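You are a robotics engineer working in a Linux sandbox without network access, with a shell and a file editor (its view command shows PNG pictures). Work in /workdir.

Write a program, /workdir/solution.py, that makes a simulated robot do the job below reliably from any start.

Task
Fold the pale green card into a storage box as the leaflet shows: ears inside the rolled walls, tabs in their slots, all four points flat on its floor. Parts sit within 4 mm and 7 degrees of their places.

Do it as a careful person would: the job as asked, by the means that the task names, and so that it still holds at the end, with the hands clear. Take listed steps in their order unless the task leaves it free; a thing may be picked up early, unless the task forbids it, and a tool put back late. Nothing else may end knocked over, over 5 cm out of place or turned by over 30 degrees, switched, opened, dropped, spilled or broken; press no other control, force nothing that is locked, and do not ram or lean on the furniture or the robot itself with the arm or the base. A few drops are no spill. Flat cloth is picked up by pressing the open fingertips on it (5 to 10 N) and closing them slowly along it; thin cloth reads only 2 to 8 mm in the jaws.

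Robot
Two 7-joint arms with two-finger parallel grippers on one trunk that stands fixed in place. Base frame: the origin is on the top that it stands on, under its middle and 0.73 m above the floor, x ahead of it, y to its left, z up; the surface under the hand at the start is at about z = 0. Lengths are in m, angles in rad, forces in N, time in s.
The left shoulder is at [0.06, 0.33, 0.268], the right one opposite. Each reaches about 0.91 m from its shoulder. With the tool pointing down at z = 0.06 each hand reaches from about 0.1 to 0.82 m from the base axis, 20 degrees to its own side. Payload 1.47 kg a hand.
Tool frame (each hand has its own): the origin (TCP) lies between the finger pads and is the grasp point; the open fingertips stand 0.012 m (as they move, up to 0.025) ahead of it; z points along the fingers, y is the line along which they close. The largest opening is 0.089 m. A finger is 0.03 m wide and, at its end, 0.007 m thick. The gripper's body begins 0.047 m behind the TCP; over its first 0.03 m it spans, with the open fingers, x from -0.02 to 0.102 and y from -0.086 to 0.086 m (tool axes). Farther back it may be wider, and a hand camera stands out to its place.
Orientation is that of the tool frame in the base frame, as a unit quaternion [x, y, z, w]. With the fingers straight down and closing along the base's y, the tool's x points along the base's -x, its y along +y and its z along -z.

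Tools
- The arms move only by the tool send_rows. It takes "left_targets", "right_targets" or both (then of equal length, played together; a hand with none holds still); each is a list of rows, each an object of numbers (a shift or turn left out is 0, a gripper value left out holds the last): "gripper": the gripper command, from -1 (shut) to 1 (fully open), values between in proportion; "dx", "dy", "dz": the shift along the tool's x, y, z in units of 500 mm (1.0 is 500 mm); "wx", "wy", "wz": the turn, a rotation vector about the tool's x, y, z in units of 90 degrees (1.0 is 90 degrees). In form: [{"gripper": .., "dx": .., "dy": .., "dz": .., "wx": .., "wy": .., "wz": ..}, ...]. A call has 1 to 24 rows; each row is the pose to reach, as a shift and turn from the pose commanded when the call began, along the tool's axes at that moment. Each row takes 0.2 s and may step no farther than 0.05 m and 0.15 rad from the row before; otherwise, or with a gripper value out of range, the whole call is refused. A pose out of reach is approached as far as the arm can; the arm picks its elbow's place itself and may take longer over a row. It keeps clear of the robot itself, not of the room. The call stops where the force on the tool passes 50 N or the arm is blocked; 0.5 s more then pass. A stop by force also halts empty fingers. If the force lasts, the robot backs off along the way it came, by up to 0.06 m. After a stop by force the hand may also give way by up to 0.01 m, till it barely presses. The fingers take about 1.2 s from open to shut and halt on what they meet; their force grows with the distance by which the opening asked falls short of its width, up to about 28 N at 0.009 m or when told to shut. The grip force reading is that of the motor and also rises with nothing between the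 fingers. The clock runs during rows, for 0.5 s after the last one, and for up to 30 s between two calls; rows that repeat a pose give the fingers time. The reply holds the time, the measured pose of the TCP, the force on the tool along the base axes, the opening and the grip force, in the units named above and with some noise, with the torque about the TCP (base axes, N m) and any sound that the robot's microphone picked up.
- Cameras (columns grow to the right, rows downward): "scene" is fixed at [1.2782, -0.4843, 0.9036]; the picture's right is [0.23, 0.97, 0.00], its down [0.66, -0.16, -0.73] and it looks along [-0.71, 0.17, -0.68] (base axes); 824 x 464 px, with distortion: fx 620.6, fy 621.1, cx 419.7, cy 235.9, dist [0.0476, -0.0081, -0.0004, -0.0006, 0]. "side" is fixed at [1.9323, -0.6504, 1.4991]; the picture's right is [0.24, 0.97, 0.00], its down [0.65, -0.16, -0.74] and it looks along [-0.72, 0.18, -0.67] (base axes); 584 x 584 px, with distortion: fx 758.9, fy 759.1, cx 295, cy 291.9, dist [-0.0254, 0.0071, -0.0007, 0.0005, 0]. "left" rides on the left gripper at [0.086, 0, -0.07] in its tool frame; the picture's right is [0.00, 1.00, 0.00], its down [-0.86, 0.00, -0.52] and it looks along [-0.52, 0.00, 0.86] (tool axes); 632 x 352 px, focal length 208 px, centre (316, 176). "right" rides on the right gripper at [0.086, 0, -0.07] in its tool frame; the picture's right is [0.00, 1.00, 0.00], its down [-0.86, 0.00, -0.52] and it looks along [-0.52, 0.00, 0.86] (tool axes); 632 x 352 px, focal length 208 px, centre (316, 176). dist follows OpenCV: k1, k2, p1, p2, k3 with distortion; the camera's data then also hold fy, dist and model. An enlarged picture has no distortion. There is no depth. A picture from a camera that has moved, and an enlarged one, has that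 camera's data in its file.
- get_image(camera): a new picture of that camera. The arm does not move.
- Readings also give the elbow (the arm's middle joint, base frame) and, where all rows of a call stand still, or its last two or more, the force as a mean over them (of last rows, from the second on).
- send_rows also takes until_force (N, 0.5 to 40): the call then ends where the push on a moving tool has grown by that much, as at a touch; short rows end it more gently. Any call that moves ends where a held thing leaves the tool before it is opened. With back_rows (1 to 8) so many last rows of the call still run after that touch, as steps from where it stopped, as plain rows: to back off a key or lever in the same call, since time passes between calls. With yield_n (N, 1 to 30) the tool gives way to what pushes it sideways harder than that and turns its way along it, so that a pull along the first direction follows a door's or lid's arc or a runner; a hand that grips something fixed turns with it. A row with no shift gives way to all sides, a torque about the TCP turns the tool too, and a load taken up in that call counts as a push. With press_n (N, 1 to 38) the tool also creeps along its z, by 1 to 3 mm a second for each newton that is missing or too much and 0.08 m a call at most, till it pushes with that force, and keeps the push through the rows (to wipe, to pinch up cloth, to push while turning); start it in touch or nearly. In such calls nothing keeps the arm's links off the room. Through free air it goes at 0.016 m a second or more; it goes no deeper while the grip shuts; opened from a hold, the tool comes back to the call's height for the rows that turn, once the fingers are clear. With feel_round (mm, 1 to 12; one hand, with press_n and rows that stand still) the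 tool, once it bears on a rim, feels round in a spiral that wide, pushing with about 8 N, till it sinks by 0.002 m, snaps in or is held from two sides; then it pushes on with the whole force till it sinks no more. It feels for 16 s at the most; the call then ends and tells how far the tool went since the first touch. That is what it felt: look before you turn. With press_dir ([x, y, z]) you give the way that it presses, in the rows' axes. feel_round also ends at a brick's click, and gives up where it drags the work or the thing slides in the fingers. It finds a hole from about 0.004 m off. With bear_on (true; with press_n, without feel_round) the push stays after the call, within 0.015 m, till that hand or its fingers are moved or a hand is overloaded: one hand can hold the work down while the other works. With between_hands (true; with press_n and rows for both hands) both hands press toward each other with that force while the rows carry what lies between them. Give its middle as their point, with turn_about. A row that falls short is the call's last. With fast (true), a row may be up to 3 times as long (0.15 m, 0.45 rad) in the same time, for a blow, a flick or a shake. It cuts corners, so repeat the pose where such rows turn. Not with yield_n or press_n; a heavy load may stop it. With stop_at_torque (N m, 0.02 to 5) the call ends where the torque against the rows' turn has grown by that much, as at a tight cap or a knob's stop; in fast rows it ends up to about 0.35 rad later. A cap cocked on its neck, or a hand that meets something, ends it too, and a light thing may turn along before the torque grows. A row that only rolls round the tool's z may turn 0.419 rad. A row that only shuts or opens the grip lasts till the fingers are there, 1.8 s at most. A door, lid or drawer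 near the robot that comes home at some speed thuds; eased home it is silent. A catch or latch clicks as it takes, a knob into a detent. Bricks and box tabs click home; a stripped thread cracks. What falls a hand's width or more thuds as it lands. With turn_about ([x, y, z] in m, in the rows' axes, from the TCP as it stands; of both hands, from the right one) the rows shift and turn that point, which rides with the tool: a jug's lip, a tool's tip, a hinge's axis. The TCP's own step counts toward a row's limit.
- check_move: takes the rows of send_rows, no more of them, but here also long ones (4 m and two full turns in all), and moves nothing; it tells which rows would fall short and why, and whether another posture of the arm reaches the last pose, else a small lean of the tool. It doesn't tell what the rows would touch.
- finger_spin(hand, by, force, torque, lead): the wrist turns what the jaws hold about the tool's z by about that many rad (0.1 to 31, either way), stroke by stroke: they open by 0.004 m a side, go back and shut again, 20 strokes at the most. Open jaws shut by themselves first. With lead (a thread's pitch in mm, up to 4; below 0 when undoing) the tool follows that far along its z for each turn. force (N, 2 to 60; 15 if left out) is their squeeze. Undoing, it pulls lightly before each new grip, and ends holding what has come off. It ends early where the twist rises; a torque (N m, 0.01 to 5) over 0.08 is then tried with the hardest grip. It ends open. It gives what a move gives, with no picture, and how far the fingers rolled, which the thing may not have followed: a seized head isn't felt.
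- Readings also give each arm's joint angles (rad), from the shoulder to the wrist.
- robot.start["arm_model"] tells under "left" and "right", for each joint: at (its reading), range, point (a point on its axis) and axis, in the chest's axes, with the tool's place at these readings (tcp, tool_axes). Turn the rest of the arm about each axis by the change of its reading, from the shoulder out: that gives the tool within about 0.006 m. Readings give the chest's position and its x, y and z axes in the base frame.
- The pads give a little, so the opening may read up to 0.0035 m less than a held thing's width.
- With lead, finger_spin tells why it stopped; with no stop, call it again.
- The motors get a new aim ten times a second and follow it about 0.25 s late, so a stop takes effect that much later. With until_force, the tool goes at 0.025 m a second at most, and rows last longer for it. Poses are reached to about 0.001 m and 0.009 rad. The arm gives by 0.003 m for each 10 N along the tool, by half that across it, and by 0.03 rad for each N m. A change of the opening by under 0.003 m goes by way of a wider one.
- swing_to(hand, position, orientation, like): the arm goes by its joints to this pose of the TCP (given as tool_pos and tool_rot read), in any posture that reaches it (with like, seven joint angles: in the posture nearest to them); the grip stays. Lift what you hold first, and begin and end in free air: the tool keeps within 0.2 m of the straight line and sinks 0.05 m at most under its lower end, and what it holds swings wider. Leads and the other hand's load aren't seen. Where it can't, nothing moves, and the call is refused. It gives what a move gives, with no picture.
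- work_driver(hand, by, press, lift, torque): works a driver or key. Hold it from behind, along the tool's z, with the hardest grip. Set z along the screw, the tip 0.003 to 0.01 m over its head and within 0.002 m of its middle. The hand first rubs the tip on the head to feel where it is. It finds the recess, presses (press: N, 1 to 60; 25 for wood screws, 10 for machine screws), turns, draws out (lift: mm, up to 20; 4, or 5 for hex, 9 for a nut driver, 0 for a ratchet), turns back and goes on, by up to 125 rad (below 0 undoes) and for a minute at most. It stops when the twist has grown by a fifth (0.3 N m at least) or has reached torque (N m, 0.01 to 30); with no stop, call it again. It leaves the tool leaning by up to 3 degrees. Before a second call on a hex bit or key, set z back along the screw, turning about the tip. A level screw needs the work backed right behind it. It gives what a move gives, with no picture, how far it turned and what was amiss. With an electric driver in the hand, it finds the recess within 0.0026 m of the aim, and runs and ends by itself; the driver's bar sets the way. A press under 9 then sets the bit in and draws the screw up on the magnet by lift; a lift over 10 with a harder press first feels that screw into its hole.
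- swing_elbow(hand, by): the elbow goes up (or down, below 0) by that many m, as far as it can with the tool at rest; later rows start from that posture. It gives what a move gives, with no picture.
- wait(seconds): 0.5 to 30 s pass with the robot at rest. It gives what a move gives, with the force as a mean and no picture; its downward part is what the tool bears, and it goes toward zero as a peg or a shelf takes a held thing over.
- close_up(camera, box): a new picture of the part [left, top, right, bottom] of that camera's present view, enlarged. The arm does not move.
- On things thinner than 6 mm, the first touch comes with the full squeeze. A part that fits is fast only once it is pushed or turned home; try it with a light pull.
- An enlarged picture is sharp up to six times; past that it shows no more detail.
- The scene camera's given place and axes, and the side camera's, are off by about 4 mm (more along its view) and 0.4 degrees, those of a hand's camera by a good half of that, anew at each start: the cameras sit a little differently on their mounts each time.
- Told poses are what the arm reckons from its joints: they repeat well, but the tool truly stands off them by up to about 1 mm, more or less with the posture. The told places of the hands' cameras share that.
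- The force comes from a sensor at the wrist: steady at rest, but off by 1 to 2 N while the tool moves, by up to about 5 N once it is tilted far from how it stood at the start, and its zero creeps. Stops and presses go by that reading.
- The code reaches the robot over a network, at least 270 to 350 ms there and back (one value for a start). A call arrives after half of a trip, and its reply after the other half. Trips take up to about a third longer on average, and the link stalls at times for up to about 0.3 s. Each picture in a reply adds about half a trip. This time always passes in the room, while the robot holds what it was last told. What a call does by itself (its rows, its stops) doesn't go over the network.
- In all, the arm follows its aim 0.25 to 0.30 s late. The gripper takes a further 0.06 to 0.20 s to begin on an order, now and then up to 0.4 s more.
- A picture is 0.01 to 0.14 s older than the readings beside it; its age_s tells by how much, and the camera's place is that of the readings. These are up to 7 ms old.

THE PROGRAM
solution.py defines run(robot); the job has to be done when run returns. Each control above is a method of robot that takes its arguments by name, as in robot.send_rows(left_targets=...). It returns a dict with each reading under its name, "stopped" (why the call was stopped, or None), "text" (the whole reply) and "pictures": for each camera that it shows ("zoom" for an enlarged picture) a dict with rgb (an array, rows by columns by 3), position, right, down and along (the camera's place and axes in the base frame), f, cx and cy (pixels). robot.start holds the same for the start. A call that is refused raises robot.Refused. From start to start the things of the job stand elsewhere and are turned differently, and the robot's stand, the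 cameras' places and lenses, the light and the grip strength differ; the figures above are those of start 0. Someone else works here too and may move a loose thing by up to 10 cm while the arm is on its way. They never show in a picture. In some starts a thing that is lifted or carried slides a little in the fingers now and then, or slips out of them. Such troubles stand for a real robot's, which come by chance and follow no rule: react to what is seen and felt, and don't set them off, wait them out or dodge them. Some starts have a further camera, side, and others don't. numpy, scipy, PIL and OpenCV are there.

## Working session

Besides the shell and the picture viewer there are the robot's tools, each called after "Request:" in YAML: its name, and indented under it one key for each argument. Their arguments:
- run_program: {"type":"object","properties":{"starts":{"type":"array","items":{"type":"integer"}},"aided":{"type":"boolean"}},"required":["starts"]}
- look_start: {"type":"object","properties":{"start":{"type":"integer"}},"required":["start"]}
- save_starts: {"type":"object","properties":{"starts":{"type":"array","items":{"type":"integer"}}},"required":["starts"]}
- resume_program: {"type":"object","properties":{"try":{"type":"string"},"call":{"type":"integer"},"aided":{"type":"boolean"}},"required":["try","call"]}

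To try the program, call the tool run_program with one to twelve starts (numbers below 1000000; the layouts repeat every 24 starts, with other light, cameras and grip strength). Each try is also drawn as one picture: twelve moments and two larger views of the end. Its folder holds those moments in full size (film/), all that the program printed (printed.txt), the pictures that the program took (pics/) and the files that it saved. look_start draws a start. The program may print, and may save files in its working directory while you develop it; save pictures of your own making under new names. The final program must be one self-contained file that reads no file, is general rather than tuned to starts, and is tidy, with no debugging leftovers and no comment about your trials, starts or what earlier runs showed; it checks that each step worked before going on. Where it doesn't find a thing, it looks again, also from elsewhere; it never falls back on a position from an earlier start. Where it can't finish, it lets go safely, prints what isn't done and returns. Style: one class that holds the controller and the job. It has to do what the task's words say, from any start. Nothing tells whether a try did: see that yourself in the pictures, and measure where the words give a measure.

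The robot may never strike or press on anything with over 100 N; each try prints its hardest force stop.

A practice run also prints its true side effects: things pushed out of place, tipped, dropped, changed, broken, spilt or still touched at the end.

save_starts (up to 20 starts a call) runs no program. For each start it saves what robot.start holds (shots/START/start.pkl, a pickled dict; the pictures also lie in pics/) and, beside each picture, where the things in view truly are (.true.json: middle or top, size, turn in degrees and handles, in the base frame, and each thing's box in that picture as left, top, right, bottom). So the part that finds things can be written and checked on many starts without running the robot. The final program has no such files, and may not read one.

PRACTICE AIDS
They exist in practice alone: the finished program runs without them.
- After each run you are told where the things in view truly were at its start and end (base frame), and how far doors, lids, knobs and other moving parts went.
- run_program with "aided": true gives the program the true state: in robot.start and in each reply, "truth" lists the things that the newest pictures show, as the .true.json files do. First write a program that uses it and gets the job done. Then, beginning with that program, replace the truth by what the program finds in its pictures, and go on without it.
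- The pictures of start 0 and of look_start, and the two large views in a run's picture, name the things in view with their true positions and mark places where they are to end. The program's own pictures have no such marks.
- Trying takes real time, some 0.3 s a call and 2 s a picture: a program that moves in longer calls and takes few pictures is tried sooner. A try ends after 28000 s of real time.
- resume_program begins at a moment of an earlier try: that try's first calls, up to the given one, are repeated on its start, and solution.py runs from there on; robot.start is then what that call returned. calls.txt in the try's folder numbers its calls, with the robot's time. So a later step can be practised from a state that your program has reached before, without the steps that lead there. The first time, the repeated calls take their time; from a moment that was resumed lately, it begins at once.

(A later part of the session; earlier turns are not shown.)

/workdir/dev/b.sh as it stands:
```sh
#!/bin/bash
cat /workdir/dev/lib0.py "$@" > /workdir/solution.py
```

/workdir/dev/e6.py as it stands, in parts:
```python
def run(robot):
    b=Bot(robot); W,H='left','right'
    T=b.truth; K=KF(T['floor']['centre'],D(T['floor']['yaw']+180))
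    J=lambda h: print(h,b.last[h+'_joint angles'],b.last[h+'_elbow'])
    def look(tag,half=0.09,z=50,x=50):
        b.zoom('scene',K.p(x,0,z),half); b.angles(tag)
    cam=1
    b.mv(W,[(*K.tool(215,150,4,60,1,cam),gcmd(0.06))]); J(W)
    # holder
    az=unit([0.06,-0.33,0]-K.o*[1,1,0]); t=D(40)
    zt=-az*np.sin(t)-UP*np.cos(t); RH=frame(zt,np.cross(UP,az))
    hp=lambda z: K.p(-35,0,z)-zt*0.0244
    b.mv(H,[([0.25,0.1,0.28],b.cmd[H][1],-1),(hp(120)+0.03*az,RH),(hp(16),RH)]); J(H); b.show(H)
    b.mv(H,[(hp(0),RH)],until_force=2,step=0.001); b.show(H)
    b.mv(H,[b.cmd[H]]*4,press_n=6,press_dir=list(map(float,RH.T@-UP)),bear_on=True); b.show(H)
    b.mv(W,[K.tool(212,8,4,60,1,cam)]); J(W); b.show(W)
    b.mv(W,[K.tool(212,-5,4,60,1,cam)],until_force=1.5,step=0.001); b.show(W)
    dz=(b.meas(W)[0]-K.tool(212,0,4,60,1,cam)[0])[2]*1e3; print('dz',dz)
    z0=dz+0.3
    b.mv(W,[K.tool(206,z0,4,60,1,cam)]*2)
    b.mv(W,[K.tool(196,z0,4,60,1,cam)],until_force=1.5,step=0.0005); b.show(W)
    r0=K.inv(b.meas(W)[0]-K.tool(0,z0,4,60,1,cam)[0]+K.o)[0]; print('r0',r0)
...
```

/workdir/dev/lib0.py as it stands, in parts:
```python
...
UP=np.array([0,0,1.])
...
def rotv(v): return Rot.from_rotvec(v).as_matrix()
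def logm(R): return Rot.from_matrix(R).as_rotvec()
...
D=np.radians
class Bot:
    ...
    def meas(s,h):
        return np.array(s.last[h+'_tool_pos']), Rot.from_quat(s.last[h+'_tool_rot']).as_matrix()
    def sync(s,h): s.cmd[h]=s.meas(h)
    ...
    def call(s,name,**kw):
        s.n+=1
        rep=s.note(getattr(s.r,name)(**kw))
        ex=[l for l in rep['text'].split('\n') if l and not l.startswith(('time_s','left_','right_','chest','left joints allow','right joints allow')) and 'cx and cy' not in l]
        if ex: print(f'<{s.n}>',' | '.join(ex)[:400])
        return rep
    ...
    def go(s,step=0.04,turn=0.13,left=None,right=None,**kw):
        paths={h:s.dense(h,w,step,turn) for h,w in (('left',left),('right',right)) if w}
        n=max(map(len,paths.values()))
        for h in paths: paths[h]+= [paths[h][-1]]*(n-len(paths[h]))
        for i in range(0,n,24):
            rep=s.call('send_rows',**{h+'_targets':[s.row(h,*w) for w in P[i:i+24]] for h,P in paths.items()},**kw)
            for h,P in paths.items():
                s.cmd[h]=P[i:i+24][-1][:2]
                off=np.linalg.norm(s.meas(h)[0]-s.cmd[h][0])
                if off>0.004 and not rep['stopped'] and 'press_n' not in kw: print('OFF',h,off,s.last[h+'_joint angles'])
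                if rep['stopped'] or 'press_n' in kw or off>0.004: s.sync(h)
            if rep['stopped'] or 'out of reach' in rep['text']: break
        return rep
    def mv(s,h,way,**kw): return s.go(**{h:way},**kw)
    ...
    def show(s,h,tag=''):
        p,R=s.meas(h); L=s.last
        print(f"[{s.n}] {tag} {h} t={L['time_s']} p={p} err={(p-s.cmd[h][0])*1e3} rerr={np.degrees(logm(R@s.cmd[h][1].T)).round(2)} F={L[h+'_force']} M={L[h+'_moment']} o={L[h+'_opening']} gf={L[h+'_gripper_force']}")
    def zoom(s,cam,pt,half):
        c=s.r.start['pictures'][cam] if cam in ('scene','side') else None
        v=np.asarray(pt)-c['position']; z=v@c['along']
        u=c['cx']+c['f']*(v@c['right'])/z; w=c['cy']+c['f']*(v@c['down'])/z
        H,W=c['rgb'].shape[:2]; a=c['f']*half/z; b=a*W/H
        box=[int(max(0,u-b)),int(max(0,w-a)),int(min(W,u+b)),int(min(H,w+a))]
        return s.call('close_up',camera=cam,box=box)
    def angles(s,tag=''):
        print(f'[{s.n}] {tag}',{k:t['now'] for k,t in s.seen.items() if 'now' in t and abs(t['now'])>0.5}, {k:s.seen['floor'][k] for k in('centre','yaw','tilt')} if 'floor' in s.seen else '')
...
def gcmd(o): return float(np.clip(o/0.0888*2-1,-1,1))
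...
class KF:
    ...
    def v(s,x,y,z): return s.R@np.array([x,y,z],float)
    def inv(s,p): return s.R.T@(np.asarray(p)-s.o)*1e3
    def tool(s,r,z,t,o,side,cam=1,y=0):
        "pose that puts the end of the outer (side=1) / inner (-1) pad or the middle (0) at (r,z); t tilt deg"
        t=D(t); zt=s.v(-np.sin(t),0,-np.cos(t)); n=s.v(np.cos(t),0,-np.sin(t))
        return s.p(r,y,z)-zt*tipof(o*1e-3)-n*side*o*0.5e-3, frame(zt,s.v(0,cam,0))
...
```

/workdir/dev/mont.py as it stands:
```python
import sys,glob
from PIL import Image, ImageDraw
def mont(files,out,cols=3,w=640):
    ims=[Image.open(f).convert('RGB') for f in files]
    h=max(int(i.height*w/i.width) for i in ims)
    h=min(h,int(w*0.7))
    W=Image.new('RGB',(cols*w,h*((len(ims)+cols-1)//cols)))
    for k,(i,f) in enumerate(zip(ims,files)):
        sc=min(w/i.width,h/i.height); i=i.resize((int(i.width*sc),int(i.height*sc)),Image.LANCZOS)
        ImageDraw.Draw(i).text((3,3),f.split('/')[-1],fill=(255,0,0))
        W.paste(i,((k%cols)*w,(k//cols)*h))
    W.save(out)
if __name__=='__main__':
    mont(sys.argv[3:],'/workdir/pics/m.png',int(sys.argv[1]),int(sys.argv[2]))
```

Request:
run_program:
  starts: [10]
  aided: true

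```text
start 10: the program ran to its end; ended at 37 s after 18 calls; force stops 0; side effects: none; picture: runs/011_start10/film.png
truly, at the start (base frame, m): pale green storage box middle [0.385, 0.438, 0.01], turned -91.0 degrees; pale green storage box left wall middle [0.386, 0.518, 0.01], turned to -0.0 degrees (shut 90.0, open 0.0); storage box leaflet middle [0.558, 0.26, 0.142], turned -136.0 degrees; pale green storage box left rim middle [0.386, 0.545, 0.01], turned to -0.0 degrees (shut 90.0, open 0.0); pale green storage box left inner wall middle [0.386, 0.571, 0.01], turned to -0.0 degrees (shut 90.0, open 0.0); pale green storage box left far ear middle [0.314, 0.518, 0.01], turned to -0.0 degrees (shut 90.0, open 0.0); pale green storage box left near ear middle [0.458, 0.516, 0.01], turned to -0.0 degrees (shut 90.0, open 0.0); pale green storage box left point middle [0.387, 0.612, 0.01], turned to -0.0 degrees (shut -90.0, open 0.0); pale green storage box front wall middle [0.305, 0.439, 0.01], turned to -0.0 degrees (shut 90.0, open 0.0); pale green storage box back wall middle [0.465, 0.437, 0.01], turned to -0.0 degrees (shut 90.0, open 0.0); pale green storage box front rim middle [0.277, 0.439, 0.01], turned to -0.0 degrees (shut 90.0, open 0.0); pale green storage box back rim middle [0.492, 0.436, 0.01], turned to -0.0 degrees (shut 90.0, open 0.0); pale green storage box front inner wall middle [0.251, 0.439, 0.01], turned to -0.0 degrees (shut 90.0, open 0.0); pale green storage box right wall middle [0.384, 0.358, 0.01], turned to -0.0 degrees (shut 90.0, open 0.0); pale green storage box back inner wall middle [0.519, 0.436, 0.01], turned to -0.0 degrees (shut 90.0, open 0.0); storage box board middle [0.442, 0.379,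 0.005], turned -136.0 degrees
truly, at the end (base frame, m): pale green storage box middle [0.381, 0.451, 0.01], turned -95.0 degrees; pale green storage box left wall middle [0.388, 0.531, 0.01], turned to 0.0 degrees (shut 90.0, open 0.0); pale green storage box left rim middle [0.391, 0.558, 0.01], turned to 0.0 degrees (shut 90.0, open 0.0); pale green storage box left inner wall middle [0.393, 0.584, 0.01], turned to -0.0 degrees (shut 90.0, open 0.0); pale green storage box left far ear middle [0.317, 0.537, 0.01], turned to 0.0 degrees (shut 90.0, open 0.0); pale green storage box left near ear middle [0.46, 0.523, 0.01], turned to 0.0 degrees (shut 90.0, open 0.0); pale green storage box right point middle [0.365, 0.278, 0.01], turned to -0.3 degrees (shut -90.0, open 0.0); pale green storage box right inner wall middle [0.369, 0.318, 0.01], turned to 0.0 degrees (shut 90.0, open 0.0); pale green storage box left point middle [0.397, 0.624, 0.01], turned to -0.0 degrees (shut -90.0, open 0.0); pale green storage box right rim middle [0.371, 0.344, 0.01], turned to 0.1 degrees (shut 90.0, open 0.0); pale green storage box right wall middle [0.373, 0.371, 0.01], turned to 0.0 degrees (shut 90.0, open 0.0); pale green storage box right near ear middle [0.302, 0.379, 0.01], turned to 0.0 degrees (shut 90.0, open 0.0); pale green storage box front wall middle [0.301, 0.458, 0.01], turned to 0.0 degrees (shut 90.0, open 0.0); pale green storage box back wall middle [0.461, 0.444, 0.01], turned to 0.0 degrees (shut 90.0, open 0.0); pale green storage box front rim middle [0.274, 0.461, 0.01], turned to -0.0 degrees (shut 90.0, open 0.0); pale green storage box back rim middle [0.488, 0.441, 0.01], turned to 0.0 degrees (shut 90.0, open 0.0)
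truly, parts that move: pale green storage box left wall turns from 90 (shut) to 0 (open) degrees: -0 at the start, -0 to -0 on the way, 0 at the end; pale green storage box left rim turns from 90 (shut) to 0 (open) degrees: -0 at the start, -0 to -0 on the way, 0 at the end; pale green storage box left inner wall turns from 90 (shut) to 0 (open) degrees: -0 at the start, -0 to -0 on the way, -0 at the end; pale green storage box left far ear turns from 90 (shut) to 0 (open) degrees: -0 at the start, -0 to -0 on the way, 0 at the end; pale green storage box left near ear turns from 90 (shut) to 0 (open) degrees: -0 at the start, -0 to -0 on the way, 0 at the end; pale green storage box left point turns from -90 (shut) to 0 (open) degrees: -0 at the start, -0 to -0 on the way, -0 at the end; pale green storage box front wall turns from 90 (shut) to 0 (open) degrees: -0 at the start, -0 to -0 on the way, 0 at the end; pale green storage box back wall turns from 90 (shut) to 0 (open) degrees: -0 at the start, -0 to -0 on the way, 0 at the end
2 rad)
OFF right 0.01317151294211684 [0.276, 0.902, 1.264, 1.703, -1.504, 0.984, -3.065]
right [0.276, 0.902, 1.264, 1.703, -1.504, 0.984, -3.065] [0.2771, -0.2171, 0.4371]
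[2]  right t=8.4 p=[0.3354 0.2904 0.1828] err=[0. 0. 0.] rerr=[0. 0. 0.] F=[1.5, -0.5, 0.1] M=[0.06, 0.19, 0.12] o=0.0 gf=23.0
<3> right hand out of reach, approached as far as the arm can: row 8 (row 8: joint 7 at its end (1 is at the shoulder); short by 0.003 m and 0.017 rad)
OFF right 0.020304810724108637 [0.257, 0.956, 1.309, 1.707, -1.571, 1.014, -3.067]
[3]  right t=11.6 p=[0.3363 0.2924 0.1799] err=[0. 0. 0.] rerr=[0. 0. 0.] F=[1.7, -0.6, -0.3] M=[0.11, 0.19, 0.13] o=0.0 gf=22.5
[4]  right t=13.2 p=[0.3342 0.2933 0.1711] err=[0. 0. 0.] rerr=[0. 0. 0.] F=[1.1, -0.5, 0.2] M=[0.05, 0.14, 0.09] o=0.0 gf=22.4
left [-0.805, 0.26, 0.061, 2.316, 0.063, 0.614, 2.321] [0.15, 0.4189, 0.5381]
[5]  left t=14.8 p=[0.3878 0.6215 0.0398] err=[-0.4031 -0.0053 -0.1748] rerr=[-0.13 -0.04 -0.26] F=[-0.2, -0.1, 0.0] M=[0.01, -0.05, 0.01] o=0.0601 gf=0.1
<6> stopped in row 7 (left hand): the force on the tool changed by as much as was asked; the commanded pose now lies on the row's line, as far along as the tool got
[6]  left t=17.1 p=[0.388  0.6218 0.0344] err=[0. 0. 0.] rerr=[0. 0. 0.] F=[0.0, -0.4, -0.2] M=[0.07, -0.01, 0.0] o=0.0601 gf=0.0
dz 2.425237561453422
[8]  left t=23.1 p=[0.3874 0.6051 0.0346] err=[-0.5239 -0.4078 -0.1   ] rerr=[-0.01 -0.14  0.32] F=[-0.2, 0.0, -0.1] M=[0.0, -0.06, 0.0] o=0.0601 gf=0.2
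r0 195.5831406860305
[9] edge {} {'centre': [0.381, 0.451, 0.01], 'yaw': -95.0, 'tilt': 0}
[10]  left t=27.0 p=[0.3879 0.6073 0.0651] err=[-0.0575 -0.1359 -0.4475] rerr=[-0.04 -0.12  0.32] F=[-0.2, -0.4, 0.1] M=[0.07, -0.07, 0.01] o=0.0601 gf=0.0
[11] a10 {} {'centre': [0.381, 0.451, 0.01], 'yaw': -95.0, 'tilt': 0}
[12]  left t=30.3 p=[0.3874 0.5866 0.108 ] err=[-0.2023 -0.4873 -0.1454] rerr=[-0.02 -0.1   0.2 ] F=[-0.4, -0.3, -0.3] M=[0.04, -0.08, 0.03] o=0.0601 gf=0.1
[13] a30 {} {'centre': [0.381, 0.451, 0.01], 'yaw': -95.0, 'tilt': 0}
[14]  left t=33.3 p=[0.3866 0.5328 0.1395] err=[-0.0618 -0.404  -0.1765] rerr=[0.08 0.09 0.17] F=[-0.3, -0.3, -0.1] M=[0.05, -0.07, 0.02] o=0.0601 gf=0.0
[15] a58 {} {'centre': [0.381, 0.451, 0.01], 'yaw': -95.0, 'tilt': 0}
[16]  left t=35.6 p=[0.3869 0.533  0.1396] err=[ 0.2382 -0.204  -0.0765] rerr=[-0.04 -0.03  0.19] F=[-0.3, -0.4, -0.3] M=[0.06, -0.07, 0.03] o=0.0 gf=21.1
[17] pinch {} {'centre': [0.381, 0.451, 0.01], 'yaw': -95.0, 'tilt': 0}
<18> taken
```

View /workdir/runs/011_start10/film.png

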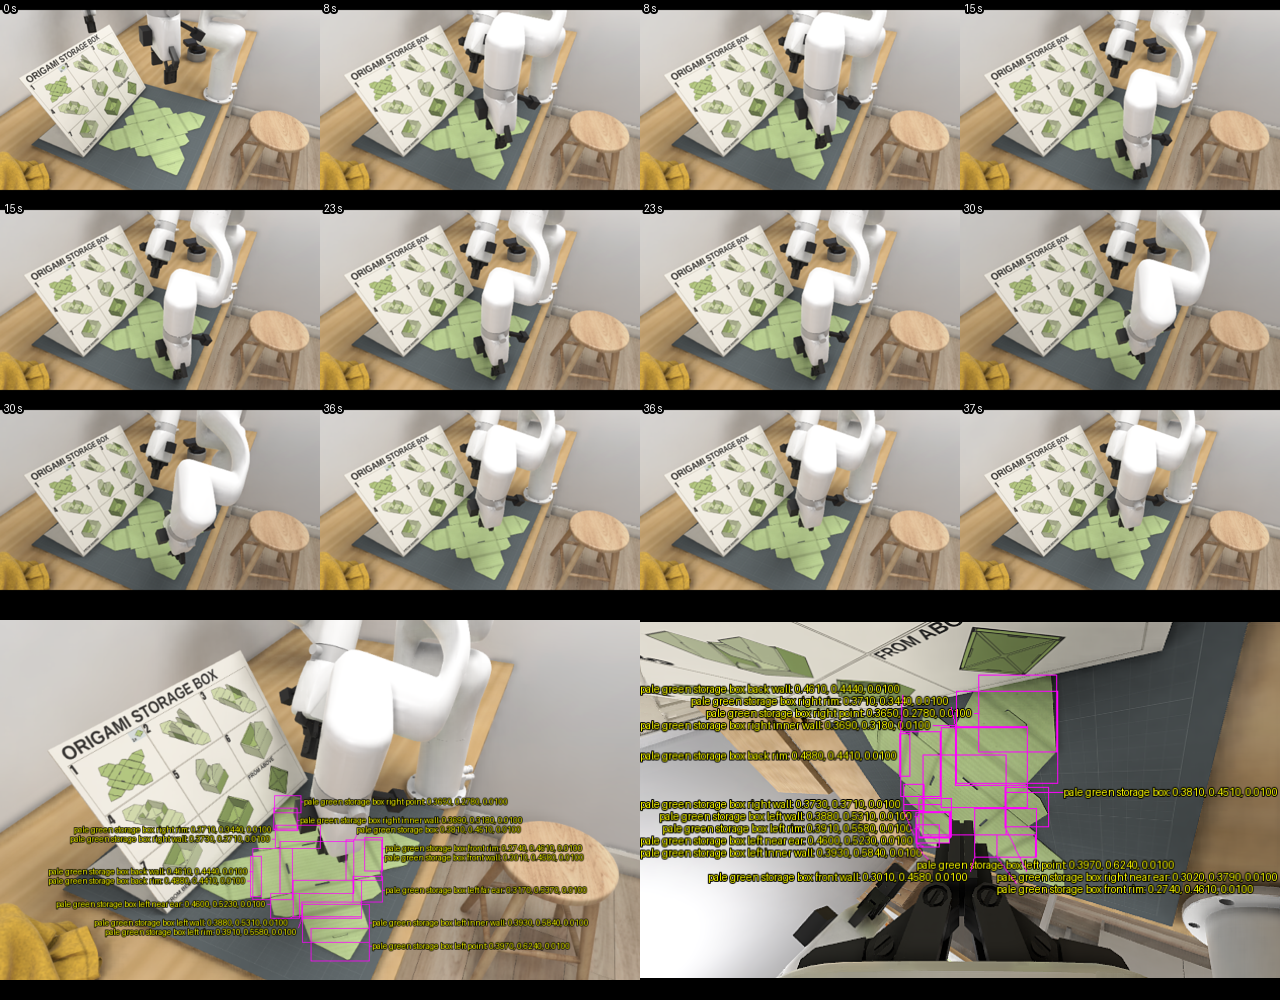

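```bash
cd /workdir
cat >> dev/lib0.py <<'E'
def rod(a,t):
    K=np.array([[0,-a[2],a[1]],[a[2],0,-a[0]],[-a[1],a[0],0]]); return np.eye(3)+np.sin(t)*K+(1-np.cos(t))*K@K
class Arm:
    def __init__(s,h,st):
        m=st['arm_model'][h]; o=np.array(st['chest position'])
        s.q0=np.array(m['at']); s.lim=np.array(m['range']); s.pt=np.array(m['point'])+o
        s.ax=np.array(m['axis']); s.ax/=np.linalg.norm(s.ax,axis=1)[:,None]; s.tcp=np.array(m['tcp'])+o; s.R=np.array(m['tool_axes']).T
    def fk(s,q):
        R=np.eye(3); t=np.zeros(3); pts=[];axs=[]
        for i in range(7):
            pts.append(R@s.pt[i]+t); axs.append(R@s.ax[i])
            r=rod(s.ax[i],q[i]-s.q0[i]); t=t+R@(s.pt[i]-r@s.pt[i]); R=R@r
        return R@s.tcp+t,R@s.R,np.array(pts),np.array(axs)
    def ik(s,p,R,q=None,it=100,up=0.0):
        if q is None:
            d=p-s.pt[0]; q=np.array([np.arctan2(d[1],d[0])*s.ax[0][2],0.5,0,1.6,0,1.0,0])
            Q=s.fk(q)[1]; M=Q.T@R; q[6]=np.arctan2(M[1,0]-M[0,1],M[0,0]+M[1,1])*np.sign(s.ax[6]@s.R[:,2])
        q=np.array(q,float)
        for _ in range(it):
            P,Q,pts,axs=s.fk(q)
            e=np.r_[p-P,0.3*logm(R@Q.T)]
            J=np.vstack([np.cross(axs,P-pts).T,0.3*axs.T])
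            dq=J.T@np.linalg.solve(J@J.T+2e-4*np.eye(6),e)
            if up:
                g=np.r_[np.cross(axs[:3],pts[3]-pts[:3])[:,2],0,0,0,0]; dq+=up*(np.eye(7)-np.linalg.pinv(J)@J)@g
            dq*=min(1,0.3/np.abs(dq).max())
            q=np.clip(q+dq,s.lim[:,0]+0.03,s.lim[:,1]-0.03)
            if np.abs(dq).max()<1e-4: break
        return q,np.linalg.norm(e)
def swing(b,h,p,R):
    q,e=Arm(h,b.r.start).ik(np.array(p),R,up=1.0); print('swing',h,q,round(e,4))
    b.call('swing_to',hand=h,position=list(map(float,p)),orientation=list(map(float,Rot.from_matrix(R).as_quat())),like=list(map(float,q))); b.sync(h); b.cmd[h]=(np.array(p),R)
    print(b.last[h+'_joint angles'])
E
python3 - <<'E'
s=open('/workdir/dev/e6.py').read()
s=s.replace("    b.mv(W,[(*K.tool(215,150,4,60,1,cam),gcmd(0.06))]); J(W)\n","    b.mv(W,[(*K.tool(215,150,4,60,1,cam),gcmd(0.06))]); J(W)\n")
s=s.replace("np.cross(UP,az))","-np.cross(UP,az))")
s=s.replace("    b.mv(H,[([0.25,0.1,0.28],b.cmd[H][1],-1),(hp(120)+0.03*az,RH),(hp(16),RH)]); J(H); b.show(H)\n",
"""    b.mv(H,[([0.25,0.0,0.35],b.cmd[H][1],-1)])
    swing(b,H,[0.29,0.2,0.25],RH)
    b.mv(H,[(hp(100)+0.03*az,RH)]); J(H); b.show(H)
    b.call('get_image',camera='scene'); b.angles(); K=KF(T['floor']['centre'],D(T['floor']['yaw']+180))
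    b.mv(H,[(hp(22),RH)]); J(H); b.show(H)
""")
open('/workdir/dev/e6.py','w').write(s)
E
dev/b.sh dev/e6.py
```

```text
(no output)
```

Request:
run_program:
  starts: [1]
  aided: true

```text
start 1: the program ran to its end; ended at 40 s after 22 calls; force stops 0; side effects: storage is still touched; picture: runs/012_start1/film.png
truly, at the start (base frame, m): pale green storage box middle [0.385, 0.436, 0.01], turned -91.0 degrees; pale green storage box left wall middle [0.386, 0.516, 0.01], turned to -0.0 degrees (shut 90.0, open 0.0); pale green storage box left rim middle [0.386, 0.543, 0.01], turned to -0.0 degrees (shut 90.0, open 0.0); pale green storage box left near ear middle [0.458, 0.514, 0.01], turned to -0.0 degrees (shut 90.0, open 0.0); pale green storage box left inner wall middle [0.387, 0.569, 0.01], turned to -0.0 degrees (shut 90.0, open 0.0); pale green storage box back wall middle [0.465, 0.435, 0.01], turned to -0.0 degrees (shut 90.0, open 0.0); pale green storage box left far ear middle [0.314, 0.516, 0.01], turned to -0.0 degrees (shut 90.0, open 0.0); pale green storage box back rim middle [0.492, 0.434, 0.01], turned to -0.0 degrees (shut 90.0, open 0.0); pale green storage box left point middle [0.387, 0.61, 0.01], turned to -0.0 degrees (shut -90.0, open 0.0); pale green storage box front wall middle [0.305, 0.437, 0.01], turned to -0.0 degrees (shut 90.0, open 0.0); pale green storage box back inner wall middle [0.519, 0.434, 0.01], turned to -0.0 degrees (shut 90.0, open 0.0); storage box board middle [0.442, 0.377, 0.005], turned -136.0 degrees; pale green storage box front rim middle [0.277, 0.437, 0.01], turned to -0.0 degrees (shut 90.0, open 0.0); pale green storage box right wall middle [0.384, 0.356, 0.01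], turned to -0.0 degrees (shut 90.0, open 0.0); pale green storage box right far ear middle [0.456, 0.355, 0.01], turned to -0.0 degrees (shut 90.0, open 0.0); pale green storage box front inner wall middle [0.251, 0.438, 0.01], turned to -0.0 degrees (shut 90.0, open 0.0)
truly, at the end (base frame, m): pale green storage box middle [0.385, 0.436, 0.01], turned -91.0 degrees; pale green storage box right wall middle [0.384, 0.356, 0.01], turned to 0.0 degrees (shut 90.0, open 0.0); pale green storage box right rim middle [0.383, 0.329, 0.01], turned to -0.0 degrees (shut 90.0, open 0.0); storage box board middle [0.442, 0.377, 0.005], turned -136.0 degrees; pale green storage box right near ear middle [0.312, 0.358, 0.01], turned to 0.0 degrees (shut 90.0, open 0.0); pale green storage box right far ear middle [0.456, 0.356, 0.01], turned to 0.0 degrees (shut 90.0, open 0.0); pale green storage box right inner wall middle [0.383, 0.302, 0.01], turned to -0.0 degrees (shut 90.0, open 0.0); pale green storage box front wall middle [0.305, 0.437, 0.01], turned to 0.0 degrees (shut 90.0, open 0.0); pale green storage box back wall middle [0.465, 0.435, 0.01], turned to 0.0 degrees (shut 90.0, open 0.0); pale green storage box front rim middle [0.277, 0.437, 0.01], turned to -0.0 degrees (shut 90.0, open 0.0); pale green storage box back rim middle [0.492, 0.435, 0.01], turned to -0.0 degrees (shut 90.0, open 0.0); pale green storage box right point middle [0.382, 0.262, 0.01], turned to -0.0 degrees (shut -90.0, open 0.0); pale green storage box left wall middle [0.386, 0.516, 0.01], turned to 0.0 degrees (shut 90.0, open 0.0); pale green storage box left rim middle [0.386, 0.544, 0.01], turned to 0.0 degrees (shut 90.0, open 0.0); pale green storage box left inner wall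 middle [0.387, 0.57, 0.01], turned to -0.0 degrees (shut 90.0, open 0.0); pale green storage box front inner wall middle [0.251, 0.438, 0.01], turned to -0.0 degrees (shut 90.0, open 0.0)
truly, parts that move: pale green storage box left wall turns from 90 (shut) to 0 (open) degrees: -0 at the start, -0 to -0 on the way, 0 at the end; pale green storage box left rim turns from 90 (shut) to 0 (open) degrees: -0 at the start, -0 to -0 on the way, 0 at the end; pale green storage box left near ear turns from 90 (shut) to 0 (open) degrees: -0 at the start, -0 to -0 on the way, -0 at the end; pale green storage box left inner wall turns from 90 (shut) to 0 (open) degrees: -0 at the start, -0 to -0 on the way, -0 at the end; pale green storage box back wall turns from 90 (shut) to 0 (open) degrees: -0 at the start, -0 to -0 on the way, 0 at the end; pale green storage box left far ear turns from 90 (shut) to 0 (open) degrees: -0 at the start, -0 to -0 on the way, 0 at the end; pale green storage box back rim turns from 90 (shut) to 0 (open) degrees: -0 at the start, -0 to -0 on the way, -0 at the end; pale green storage box left point turns from -90 (shut) to 0 (open) degrees: -0 at the start, -0 to -0 on the way, -0 at the end
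 0.023, 1.377, 0.0, 0.072, -1.6] [0.1749, -0.0811, 0.383]
[6]  right t=10.1 p=[0.3787 0.3875 0.0503] err=[0.4367 0.9329 0.6085] rerr=[-0.13  0.03  0.03] F=[-0.4, -0.1, -0.4] M=[0.04, -0.06, -0.03] o=0.0 gf=18.5
<7> stopped in row 21 (right hand): the force on the tool changed by as much as was asked; the commanded pose now lies on the row's line, as far along as the tool got
[7]  right t=15.1 p=[0.378  0.3867 0.0322] err=[0. 0. 0.] rerr=[0. 0. 0.] F=[0.0, 0.4, 0.6] M=[-0.02, -0.02, -0.01] o=0.0 gf=18.4
[8]  right t=16.7 p=[0.3783 0.3869 0.0316] err=[0. 0. 0.] rerr=[0. 0. 0.] F=[-0.9, -1.4, 5.5] M=[-0.01, -0.03, -0.01] o=0.0 gf=17.7
left [-0.902, 0.26, 0.161, 2.323, 0.012, 0.613, 2.367] [0.144, 0.4231, 0.538]
[9]  left t=18.4 p=[0.3874 0.619  0.0396] err=[-0.8031 -0.5053 -0.3748] rerr=[-0.01  0.19 -0.15] F=[-0.1, -0.2, 0.5] M=[0.04, -0.02, -0.01] o=0.0599 gf=0.1
<10> stopped in row 9 (left hand): the force on the tool changed by as much as was asked; the commanded pose now lies on the row's line, as far along as the tool got
[10]  left t=21.1 p=[0.3876 0.6197 0.0322] err=[0. 0. 0.] rerr=[0. 0. 0.] F=[-0.4, 0.1, 0.6] M=[0.01, -0.05, 0.0] o=0.0599 gf=0.1
dz 0.2252375614534216
<12> stopped in row 12 (left hand): the force on the tool changed by as much as was asked; the commanded pose now lies on the row's line, as far along as the tool got
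[12]  left t=25.6 p=[0.3877 0.6085 0.0337] err=[0. 0. 0.] rerr=[0. 0. 0.] F=[0.3, -0.9, 1.6] M=[0.04, -0.05, -0.01] o=0.0599 gf=0.1
r0 200.98755396180627
[13] edge {} {'centre': [0.385, 0.436, 0.01], 'yaw': -91.0, 'tilt': 0}
[14]  left t=29.5 p=[0.3879 0.6116 0.0632] err=[-0.1504  0.8426 -1.086 ] rerr=[-0.04 -0.14  0.21] F=[-0.1, -0.6, 0.6] M=[0.12, -0.01, -0.01] o=0.0599 gf=0.1
[15] a10 {} {'centre': [0.385, 0.436, 0.01], 'yaw': -91.0, 'tilt': 0}
[16]  left t=33.0 p=[0.3876 0.5898 0.1075] err=[-0.084   0.0331 -1.1476] rerr=[-0.13  0.16  0.25] F=[-0.5, -0.7, 1.3] M=[0.19, -0.07, 0.03] o=0.0599 gf=0.0
[17] a30 {} {'centre': [0.385, 0.436, 0.01], 'yaw': -91.0, 'tilt': 0}
[18]  left t=36.2 p=[0.3868 0.5346 0.1406] err=[ 0.0882  0.5326 -1.4597] rerr=[-0.15 -0.23  0.34] F=[-0.1, -0.7, 0.6] M=[0.12, -0.03, 0.0] o=0.0599 gf=0.0
[19] a58 {} {'centre': [0.385, 0.436, 0.01], 'yaw': -91.0, 'tilt': 0}
[20]  left t=38.5 p=[0.3869 0.535  0.1408] err=[ 0.1882  0.9326 -1.2597] rerr=[-0.17 -0.23  0.34] F=[-0.1, -0.6, 0.7] M=[0.12, -0.01, -0.01] o=0.0 gf=22.3
[21] pinch {} {'centre': [0.385, 0.436, 0.01], 'yaw': -91.0, 'tilt': 0}
<22> taken
```

```bash
cd /workdir; R=runs/012_start1; head -c 600 $R/printed.txt; python3 dev/mont.py 3 560 $(ls $R/pics/*.png | tail -n 7 | head -6 )
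```

```text
left [-0.946, -0.01, 0.194, 2.18, 0.059, 1.025, 2.337] [0.096, 0.3632, 0.5621]
swing right [ 1.1586  0.0055  0.0045  2.2949  0.0281  0.143  -1.6034] 0.0
[1.093, 0.005, 0.07, 2.295, 0.028, 0.147, -1.606]
right [1.138, 0.742, 0.019, 1.59, 0.023, 0.115, -1.616] [0.1579, -0.1151, 0.4489]
[4]  right t=8.2 p=[0.3663 0.3596 0.1275] err=[-0.2459  0.6499 -0.1915] rerr=[-0.17  0.04  0.05] F=[-0.2, 0.4, -0.1] M=[-0.03, -0.03, -0.03] o=0.0 gf=18.2
<5> taken
[5]  {} {'centre': [0.385, 0.436, 0.01], 'yaw': -91.0, 'tilt': 0}
right [1.134, 0.997, 0.023, 1.377, 0.0, 0.072, -1.6] [0.1749, -0.0811, 0.383]
[6]  r
```

View /workdir/pics/m.png

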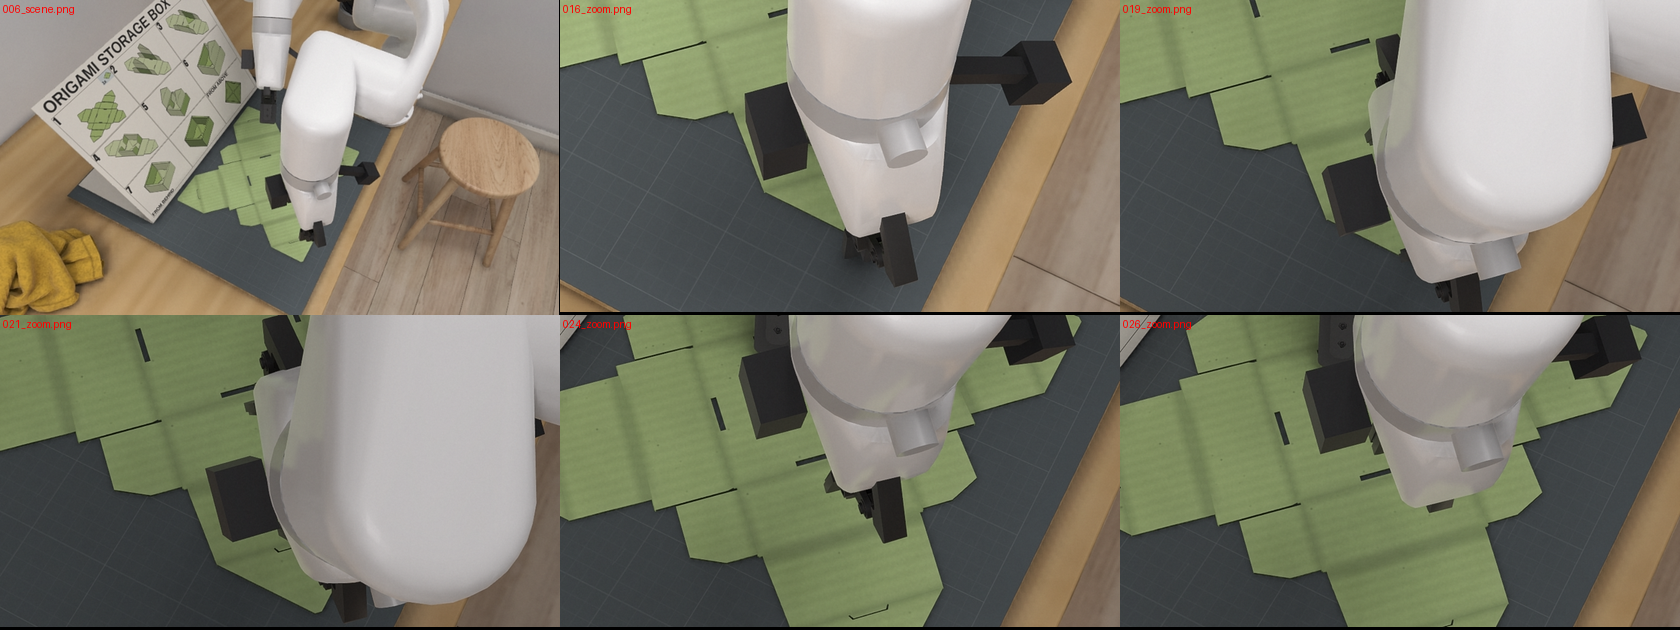

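```bash
cd /workdir
python3 - <<'E'
s=open('/workdir/dev/lib0.py').read()
s=s.replace("""                if rep['stopped'] or 'press_n' in kw or off>0.004: s.sync(h)
""","""                if 'press_n' in kw or (off>0.004 and not rep['stopped']): s.sync(h)
                elif rep['stopped']:
                    m=s.meas(h)[0]; Q=[p0s[h]]+[w[:2] for w in P[i:i+24]]; best=None
                    for (a,Ra),(c,Rc) in zip(Q,Q[1:]):
                        f=np.clip((m-a)@(c-a)/max((c-a)@(c-a),1e-12),0,1); x=a+f*(c-a); e=np.linalg.norm(x-m)
                        if best is None or e<best[0]: best=(e,x,Ra@rotv(f*logm(Ra.T@Rc)))
                    s.cmd[h]=best[1:]
""")
s=s.replace("            rep=s.call('send_rows',**{h+","            p0s=dict(s.cmd)\n            rep=s.call('send_rows',**{h+")
s=s.replace("    def angles(s","""    def hz(s,h,pt,half):
        p,R=s.meas(h); c=p+R@[0.086,0,-0.07]; v=R.T@(np.asarray(pt)-c); z=v@[-.517,0,.856]
        u=316+208*v[1]/z; w=176+208*(v@[-.856,0,-.517])/z; a=max(30,208*half/z); bb=a*632/352
        return s.call('close_up',camera=h,box=[int(max(0,u-bb)),int(max(0,w-a)),int(min(632,u+bb)),int(min(352,w+a))])
    def angles(s""")
s=s.replace("if ex: print","ex=[l.split(': the force on')[0] for l in ex if l!='taken']\n        if ex: print")
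s=s.replace("""p={p} err={(p-s.cmd[h][0])*1e3} rerr={np.degrees(logm(R@s.cmd[h][1].T)).round(2)} F={L[h+'_force']} M={L[h+'_moment']} o={L[h+'_opening']} gf={L[h+'_gripper_force']}""","""err={((p-s.cmd[h][0])*1e3).round(1)} F={L[h+'_force']} o={L[h+'_opening']}""")
open('/workdir/dev/lib0.py','w').write(s)
E
cat > dev/e7.py <<'E'
def run(robot):
    b=Bot(robot); W,H='left','right'
    K=KF([0.385,0.436],D(89))
    cam=1
    def fin(r,z,t):
        p,R=K.tool(r,z,t,0,0,cam); return p+0.007*K.v(np.cos(D(t)),0,-np.sin(D(t))),R
    def look(tag,half=0.04):
        p,R=b.meas(W); b.hz(W,p+R[:,2]*0.025,half); b.angles(tag)
    b.mv(W,[(*fin(210,40,0),-1),fin(210,6,0)]); b.show(W)
    b.mv(W,[fin(210,-5,0)],until_force=1.5,step=0.001); b.show(W)
    dz=(b.cmd[W][0]-fin(210,0,0)[0])[2]*1e3; print('dz',dz)
    z0=dz+0.3
    b.mv(W,[fin(206,z0,0)]*2)
    b.mv(W,[fin(196,z0,0)],until_force=1.5,step=0.0005); b.show(W)
    r0=K.inv(b.cmd[W][0]-fin(0,z0,0)[0]+K.o)[0]; print('r0',r0)
    look('edge')
    L=r0-55
    def arc(a,dr,t): return fin(55+(L-dr)*np.cos(D(a)),z0+(L-dr)*np.sin(D(a)),t)
    b.mv(W,[arc(0,0.6,0),arc(2,0.9,0),arc(5,1.5,8),arc(10,3,18)],step=0.003,turn=0.04); b.show(W); look('a10')
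    b.mv(W,[arc(15,4.5,26),arc(20,6,30)],step=0.006,turn=0.06); b.show(W); look('a20')
    b.mv(W,[arc(30,9,30),arc(40,11,30)],step=0.006,turn=0.06); b.show(W); look('a40')
    b.mv(W,[arc(50,12,30),arc(60,12,30)],step=0.008,turn=0.06); b.show(W); look('a60')
    b.mv(W,[arc(70,15,30),arc(80,20,30)],step=0.008,turn=0.06); b.show(W); look('a80')
    b.mv(W,[arc(90,22,25),arc(100,22,15),arc(108,22,10)],step=0.008,turn=0.06); b.show(W); look('a108')
    b.mv(W,[arc(90,22,10),arc(70,10,10),arc(60,-30,10)],step=0.012,turn=0.06); b.show(W); b.zoom('scene',K.p(50,0,70),0.12); b.angles()
E
dev/b.sh dev/e7.py
```

```text
(no output)
```

Request:
resume_program:
  try: "012_start1"
  call: 8
  aided: true

```text
start 1: the program crashed; ended at 47 s after 18 calls; force stops 0; side effects: storage is still touched; picture: runs/013_start1/film.png
truly, at the start (base frame, m): pale green storage box middle [0.385, 0.436, 0.01], turned -91.0 degrees; pale green storage box left wall middle [0.386, 0.516, 0.01], turned to -0.0 degrees (shut 90.0, open 0.0); pale green storage box left rim middle [0.386, 0.543, 0.01], turned to -0.0 degrees (shut 90.0, open 0.0); pale green storage box left near ear middle [0.458, 0.514, 0.01], turned to -0.0 degrees (shut 90.0, open 0.0); pale green storage box left inner wall middle [0.387, 0.569, 0.01], turned to -0.0 degrees (shut 90.0, open 0.0); pale green storage box back wall middle [0.465, 0.435, 0.01], turned to -0.0 degrees (shut 90.0, open 0.0); pale green storage box left far ear middle [0.314, 0.516, 0.01], turned to -0.0 degrees (shut 90.0, open 0.0); pale green storage box back rim middle [0.492, 0.434, 0.01], turned to -0.0 degrees (shut 90.0, open 0.0); pale green storage box left point middle [0.387, 0.61, 0.01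], turned to -0.0 degrees (shut -90.0, open 0.0); pale green storage box front wall middle [0.305, 0.437, 0.01], turned to -0.0 degrees (shut 90.0, open 0.0); pale green storage box back inner wall middle [0.519, 0.434, 0.01], turned to -0.0 degrees (shut 90.0, open 0.0); storage box board middle [0.442, 0.377, 0.005], turned -136.0 degrees; pale green storage box front rim middle [0.277, 0.437, 0.01], turned to -0.0 degrees (shut 90.0, open 0.0); pale green storage box right wall middle [0.384, 0.356, 0.01], turned to -0.0 degrees (shut 90.0, open 0.0); pale green storage box right far ear middle [0.456, 0.355, 0.01], turned to -0.0 degrees (shut 90.0, open 0.0); pale green storage box front inner wall middle [0.251, 0.438, 0.01], turned to -0.0 degrees (shut 90.0, open 0.0)
truly, at the end (base frame, m): pale green storage box middle [0.385, 0.436, 0.01], turned -91.0 degrees; pale green storage box right wall middle [0.384, 0.356, 0.01], turned to 0.0 degrees (shut 90.0, open 0.0); pale green storage box right rim middle [0.383, 0.329, 0.01], turned to -0.0 degrees (shut 90.0, open 0.0); storage box board middle [0.442, 0.377, 0.005], turned -136.0 degrees; pale green storage box right near ear middle [0.312, 0.358, 0.01], turned to 0.0 degrees (shut 90.0, open 0.0); pale green storage box right far ear middle [0.456, 0.356, 0.01], turned to 0.0 degrees (shut 90.0, open 0.0); pale green storage box right inner wall middle [0.383, 0.302, 0.01], turned to -0.0 degrees (shut 90.0, open 0.0); pale green storage box front wall middle [0.305, 0.437, 0.01], turned to 0.0 degrees (shut 90.0, open 0.0); pale green storage box back wall middle [0.465, 0.435, 0.01], turned to 0.0 degrees (shut 90.0, open 0.0); pale green storage box front rim middle [0.277, 0.438, 0.01], turned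 to -0.0 degrees (shut 90.0, open 0.0); pale green storage box back rim middle [0.492, 0.435, 0.01], turned to -0.0 degrees (shut 90.0, open 0.0); pale green storage box right point middle [0.383, 0.262, 0.01], turned to 0.0 degrees (shut -90.0, open 0.0); pale green storage box left wall middle [0.386, 0.516, 0.01], turned to 0.0 degrees (shut 90.0, open 0.0); pale green storage box front inner wall middle [0.251, 0.438, 0.01], turned to -0.0 degrees (shut 90.0, open 0.0); pale green storage box left far ear middle [0.314, 0.516, 0.01], turned to -0.0 degrees (shut 90.0, open 0.0); pale green storage box back inner wall middle [0.519, 0.434, 0.01], turned to -0.0 degrees (shut 90.0, open 0.0)
truly, parts that move: pale green storage box left wall turns from 90 (shut) to 0 (open) degrees: -0 at the start, -0 to -0 on the way, 0 at the end; pale green storage box left rim turns from 90 (shut) to 0 (open) degrees: -0 at the start, -0 to -0 on the way, 0 at the end; pale green storage box left near ear turns from 90 (shut) to 0 (open) degrees: -0 at the start, -0 to -0 on the way, -0 at the end; pale green storage box left inner wall turns from 90 (shut) to 0 (open) degrees: -0 at the start, -0 to -0 on the way, 0 at the end; pale green storage box back wall turns from 90 (shut) to 0 (open) degrees: -0 at the start, -0 to -0 on the way, 0 at the end; pale green storage box left far ear turns from 90 (shut) to 0 (open) degrees: -0 at the start, -0 to -0 on the way, -0 at the end; pale green storage box back rim turns from 90 (shut) to 0 (open) degrees: -0 at the start, -0 to -0 on the way, -0 at the end; pale green storage box left point turns from -90 (shut) to 0 (open) degrees: -0 at the start, -0 to -0 on the way, -0 at the end
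[1]  left t=18.6 err=[0.  0.  0.1] F=[-0.4, 0.1, 0.3] o=0.0
<2> stopped in row 9 (left hand)
[2]  left t=21.1 err=[ 0.4 -0.1  0. ] F=[-0.2, 0.3, 0.0] o=0.0
dz -0.05863986500213858
<4> stopped in row 13 (left hand)
[4]  left t=25.8 err=[-0.1  0.   0.9] F=[0.2, -0.3, 0.7] o=0.0
r0 200.42949539796598
[5] edge {} {'centre': [0.385, 0.436, 0.01], 'yaw': -91.0, 'tilt': 0}
[6]  left t=29.6 err=[-0.4  0.4  0.3] F=[0.0, -0.3, 0.5] o=0.0
[7] a10 {} {'centre': [0.385, 0.436, 0.01], 'yaw': -91.0, 'tilt': 0}
[8]  left t=31.9 err=[-0.4  0.7  0.3] F=[-0.4, -0.6, 1.1] o=0.0
[9] a20 {} {'centre': [0.385, 0.436, 0.01], 'yaw': -91.0, 'tilt': 0}
[10]  left t=35.0 err=[ 0.2  0.5 -0.1] F=[0.1, -0.7, 1.0] o=0.0
[11] a40 {} {'centre': [0.385, 0.436, 0.01], 'yaw': -91.0, 'tilt': 0}
[12]  left t=37.5 err=[0.6 0.3 0.3] F=[0.3, -0.6, 0.9] o=0.0
[13] a60 {} {'centre': [0.385, 0.436, 0.01], 'yaw': -91.0, 'tilt': 0}
[14]  left t=40.0 err=[ 0.5  0.6 -0.3] F=[-0.3, -0.8, 0.8] o=0.0
[15] a80 {} {'centre': [0.385, 0.436, 0.01], 'yaw': -91.0, 'tilt': 0}
[16]  left t=43.4 err=[-0.3  0.1 -0.7] F=[0.1, 0.0, 0.6] o=0.0
[17] a108 {} {'centre': [0.385, 0.436, 0.01], 'yaw': -91.0, 'tilt': 0}
[18]  left t=47.3 err=[-0.1  0.2  0.1] F=[-0.3, -0.2, -0.2] o=0.0
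Traceback (most recent call last):
  File "solution.py", line 164, in run
    b.mv(W,[arc(90,22,10),arc(70,10,10),arc(60,-30,10)],step=0.012,turn=0.06); b.show(W); b.zoom('scene',K.p(50,0,70),0.12); b.angles()
                                                                                          ~~~~~~^^^^^^^^^^^^^^^^^^^^^^^^^^^
  File "solution.py", line 78, in zoom
    c=s.r.start['pictures'][cam] if cam in ('scene','side') else None
      ~~~~~~~~~~~~~~~~~~~~~^^^^^
KeyError: 'scene'
```

```bash
cd /workdir; R=runs/013_start1; ls $R/pics | grep png; python3 dev/mont.py 2 632 $(ls $R/pics/*zoom.png | head -2 )
```

```text
017_zoom.png
020_zoom.png
023_zoom.png
025_zoom.png
028_zoom.png
030_zoom.png
033_zoom.png
```

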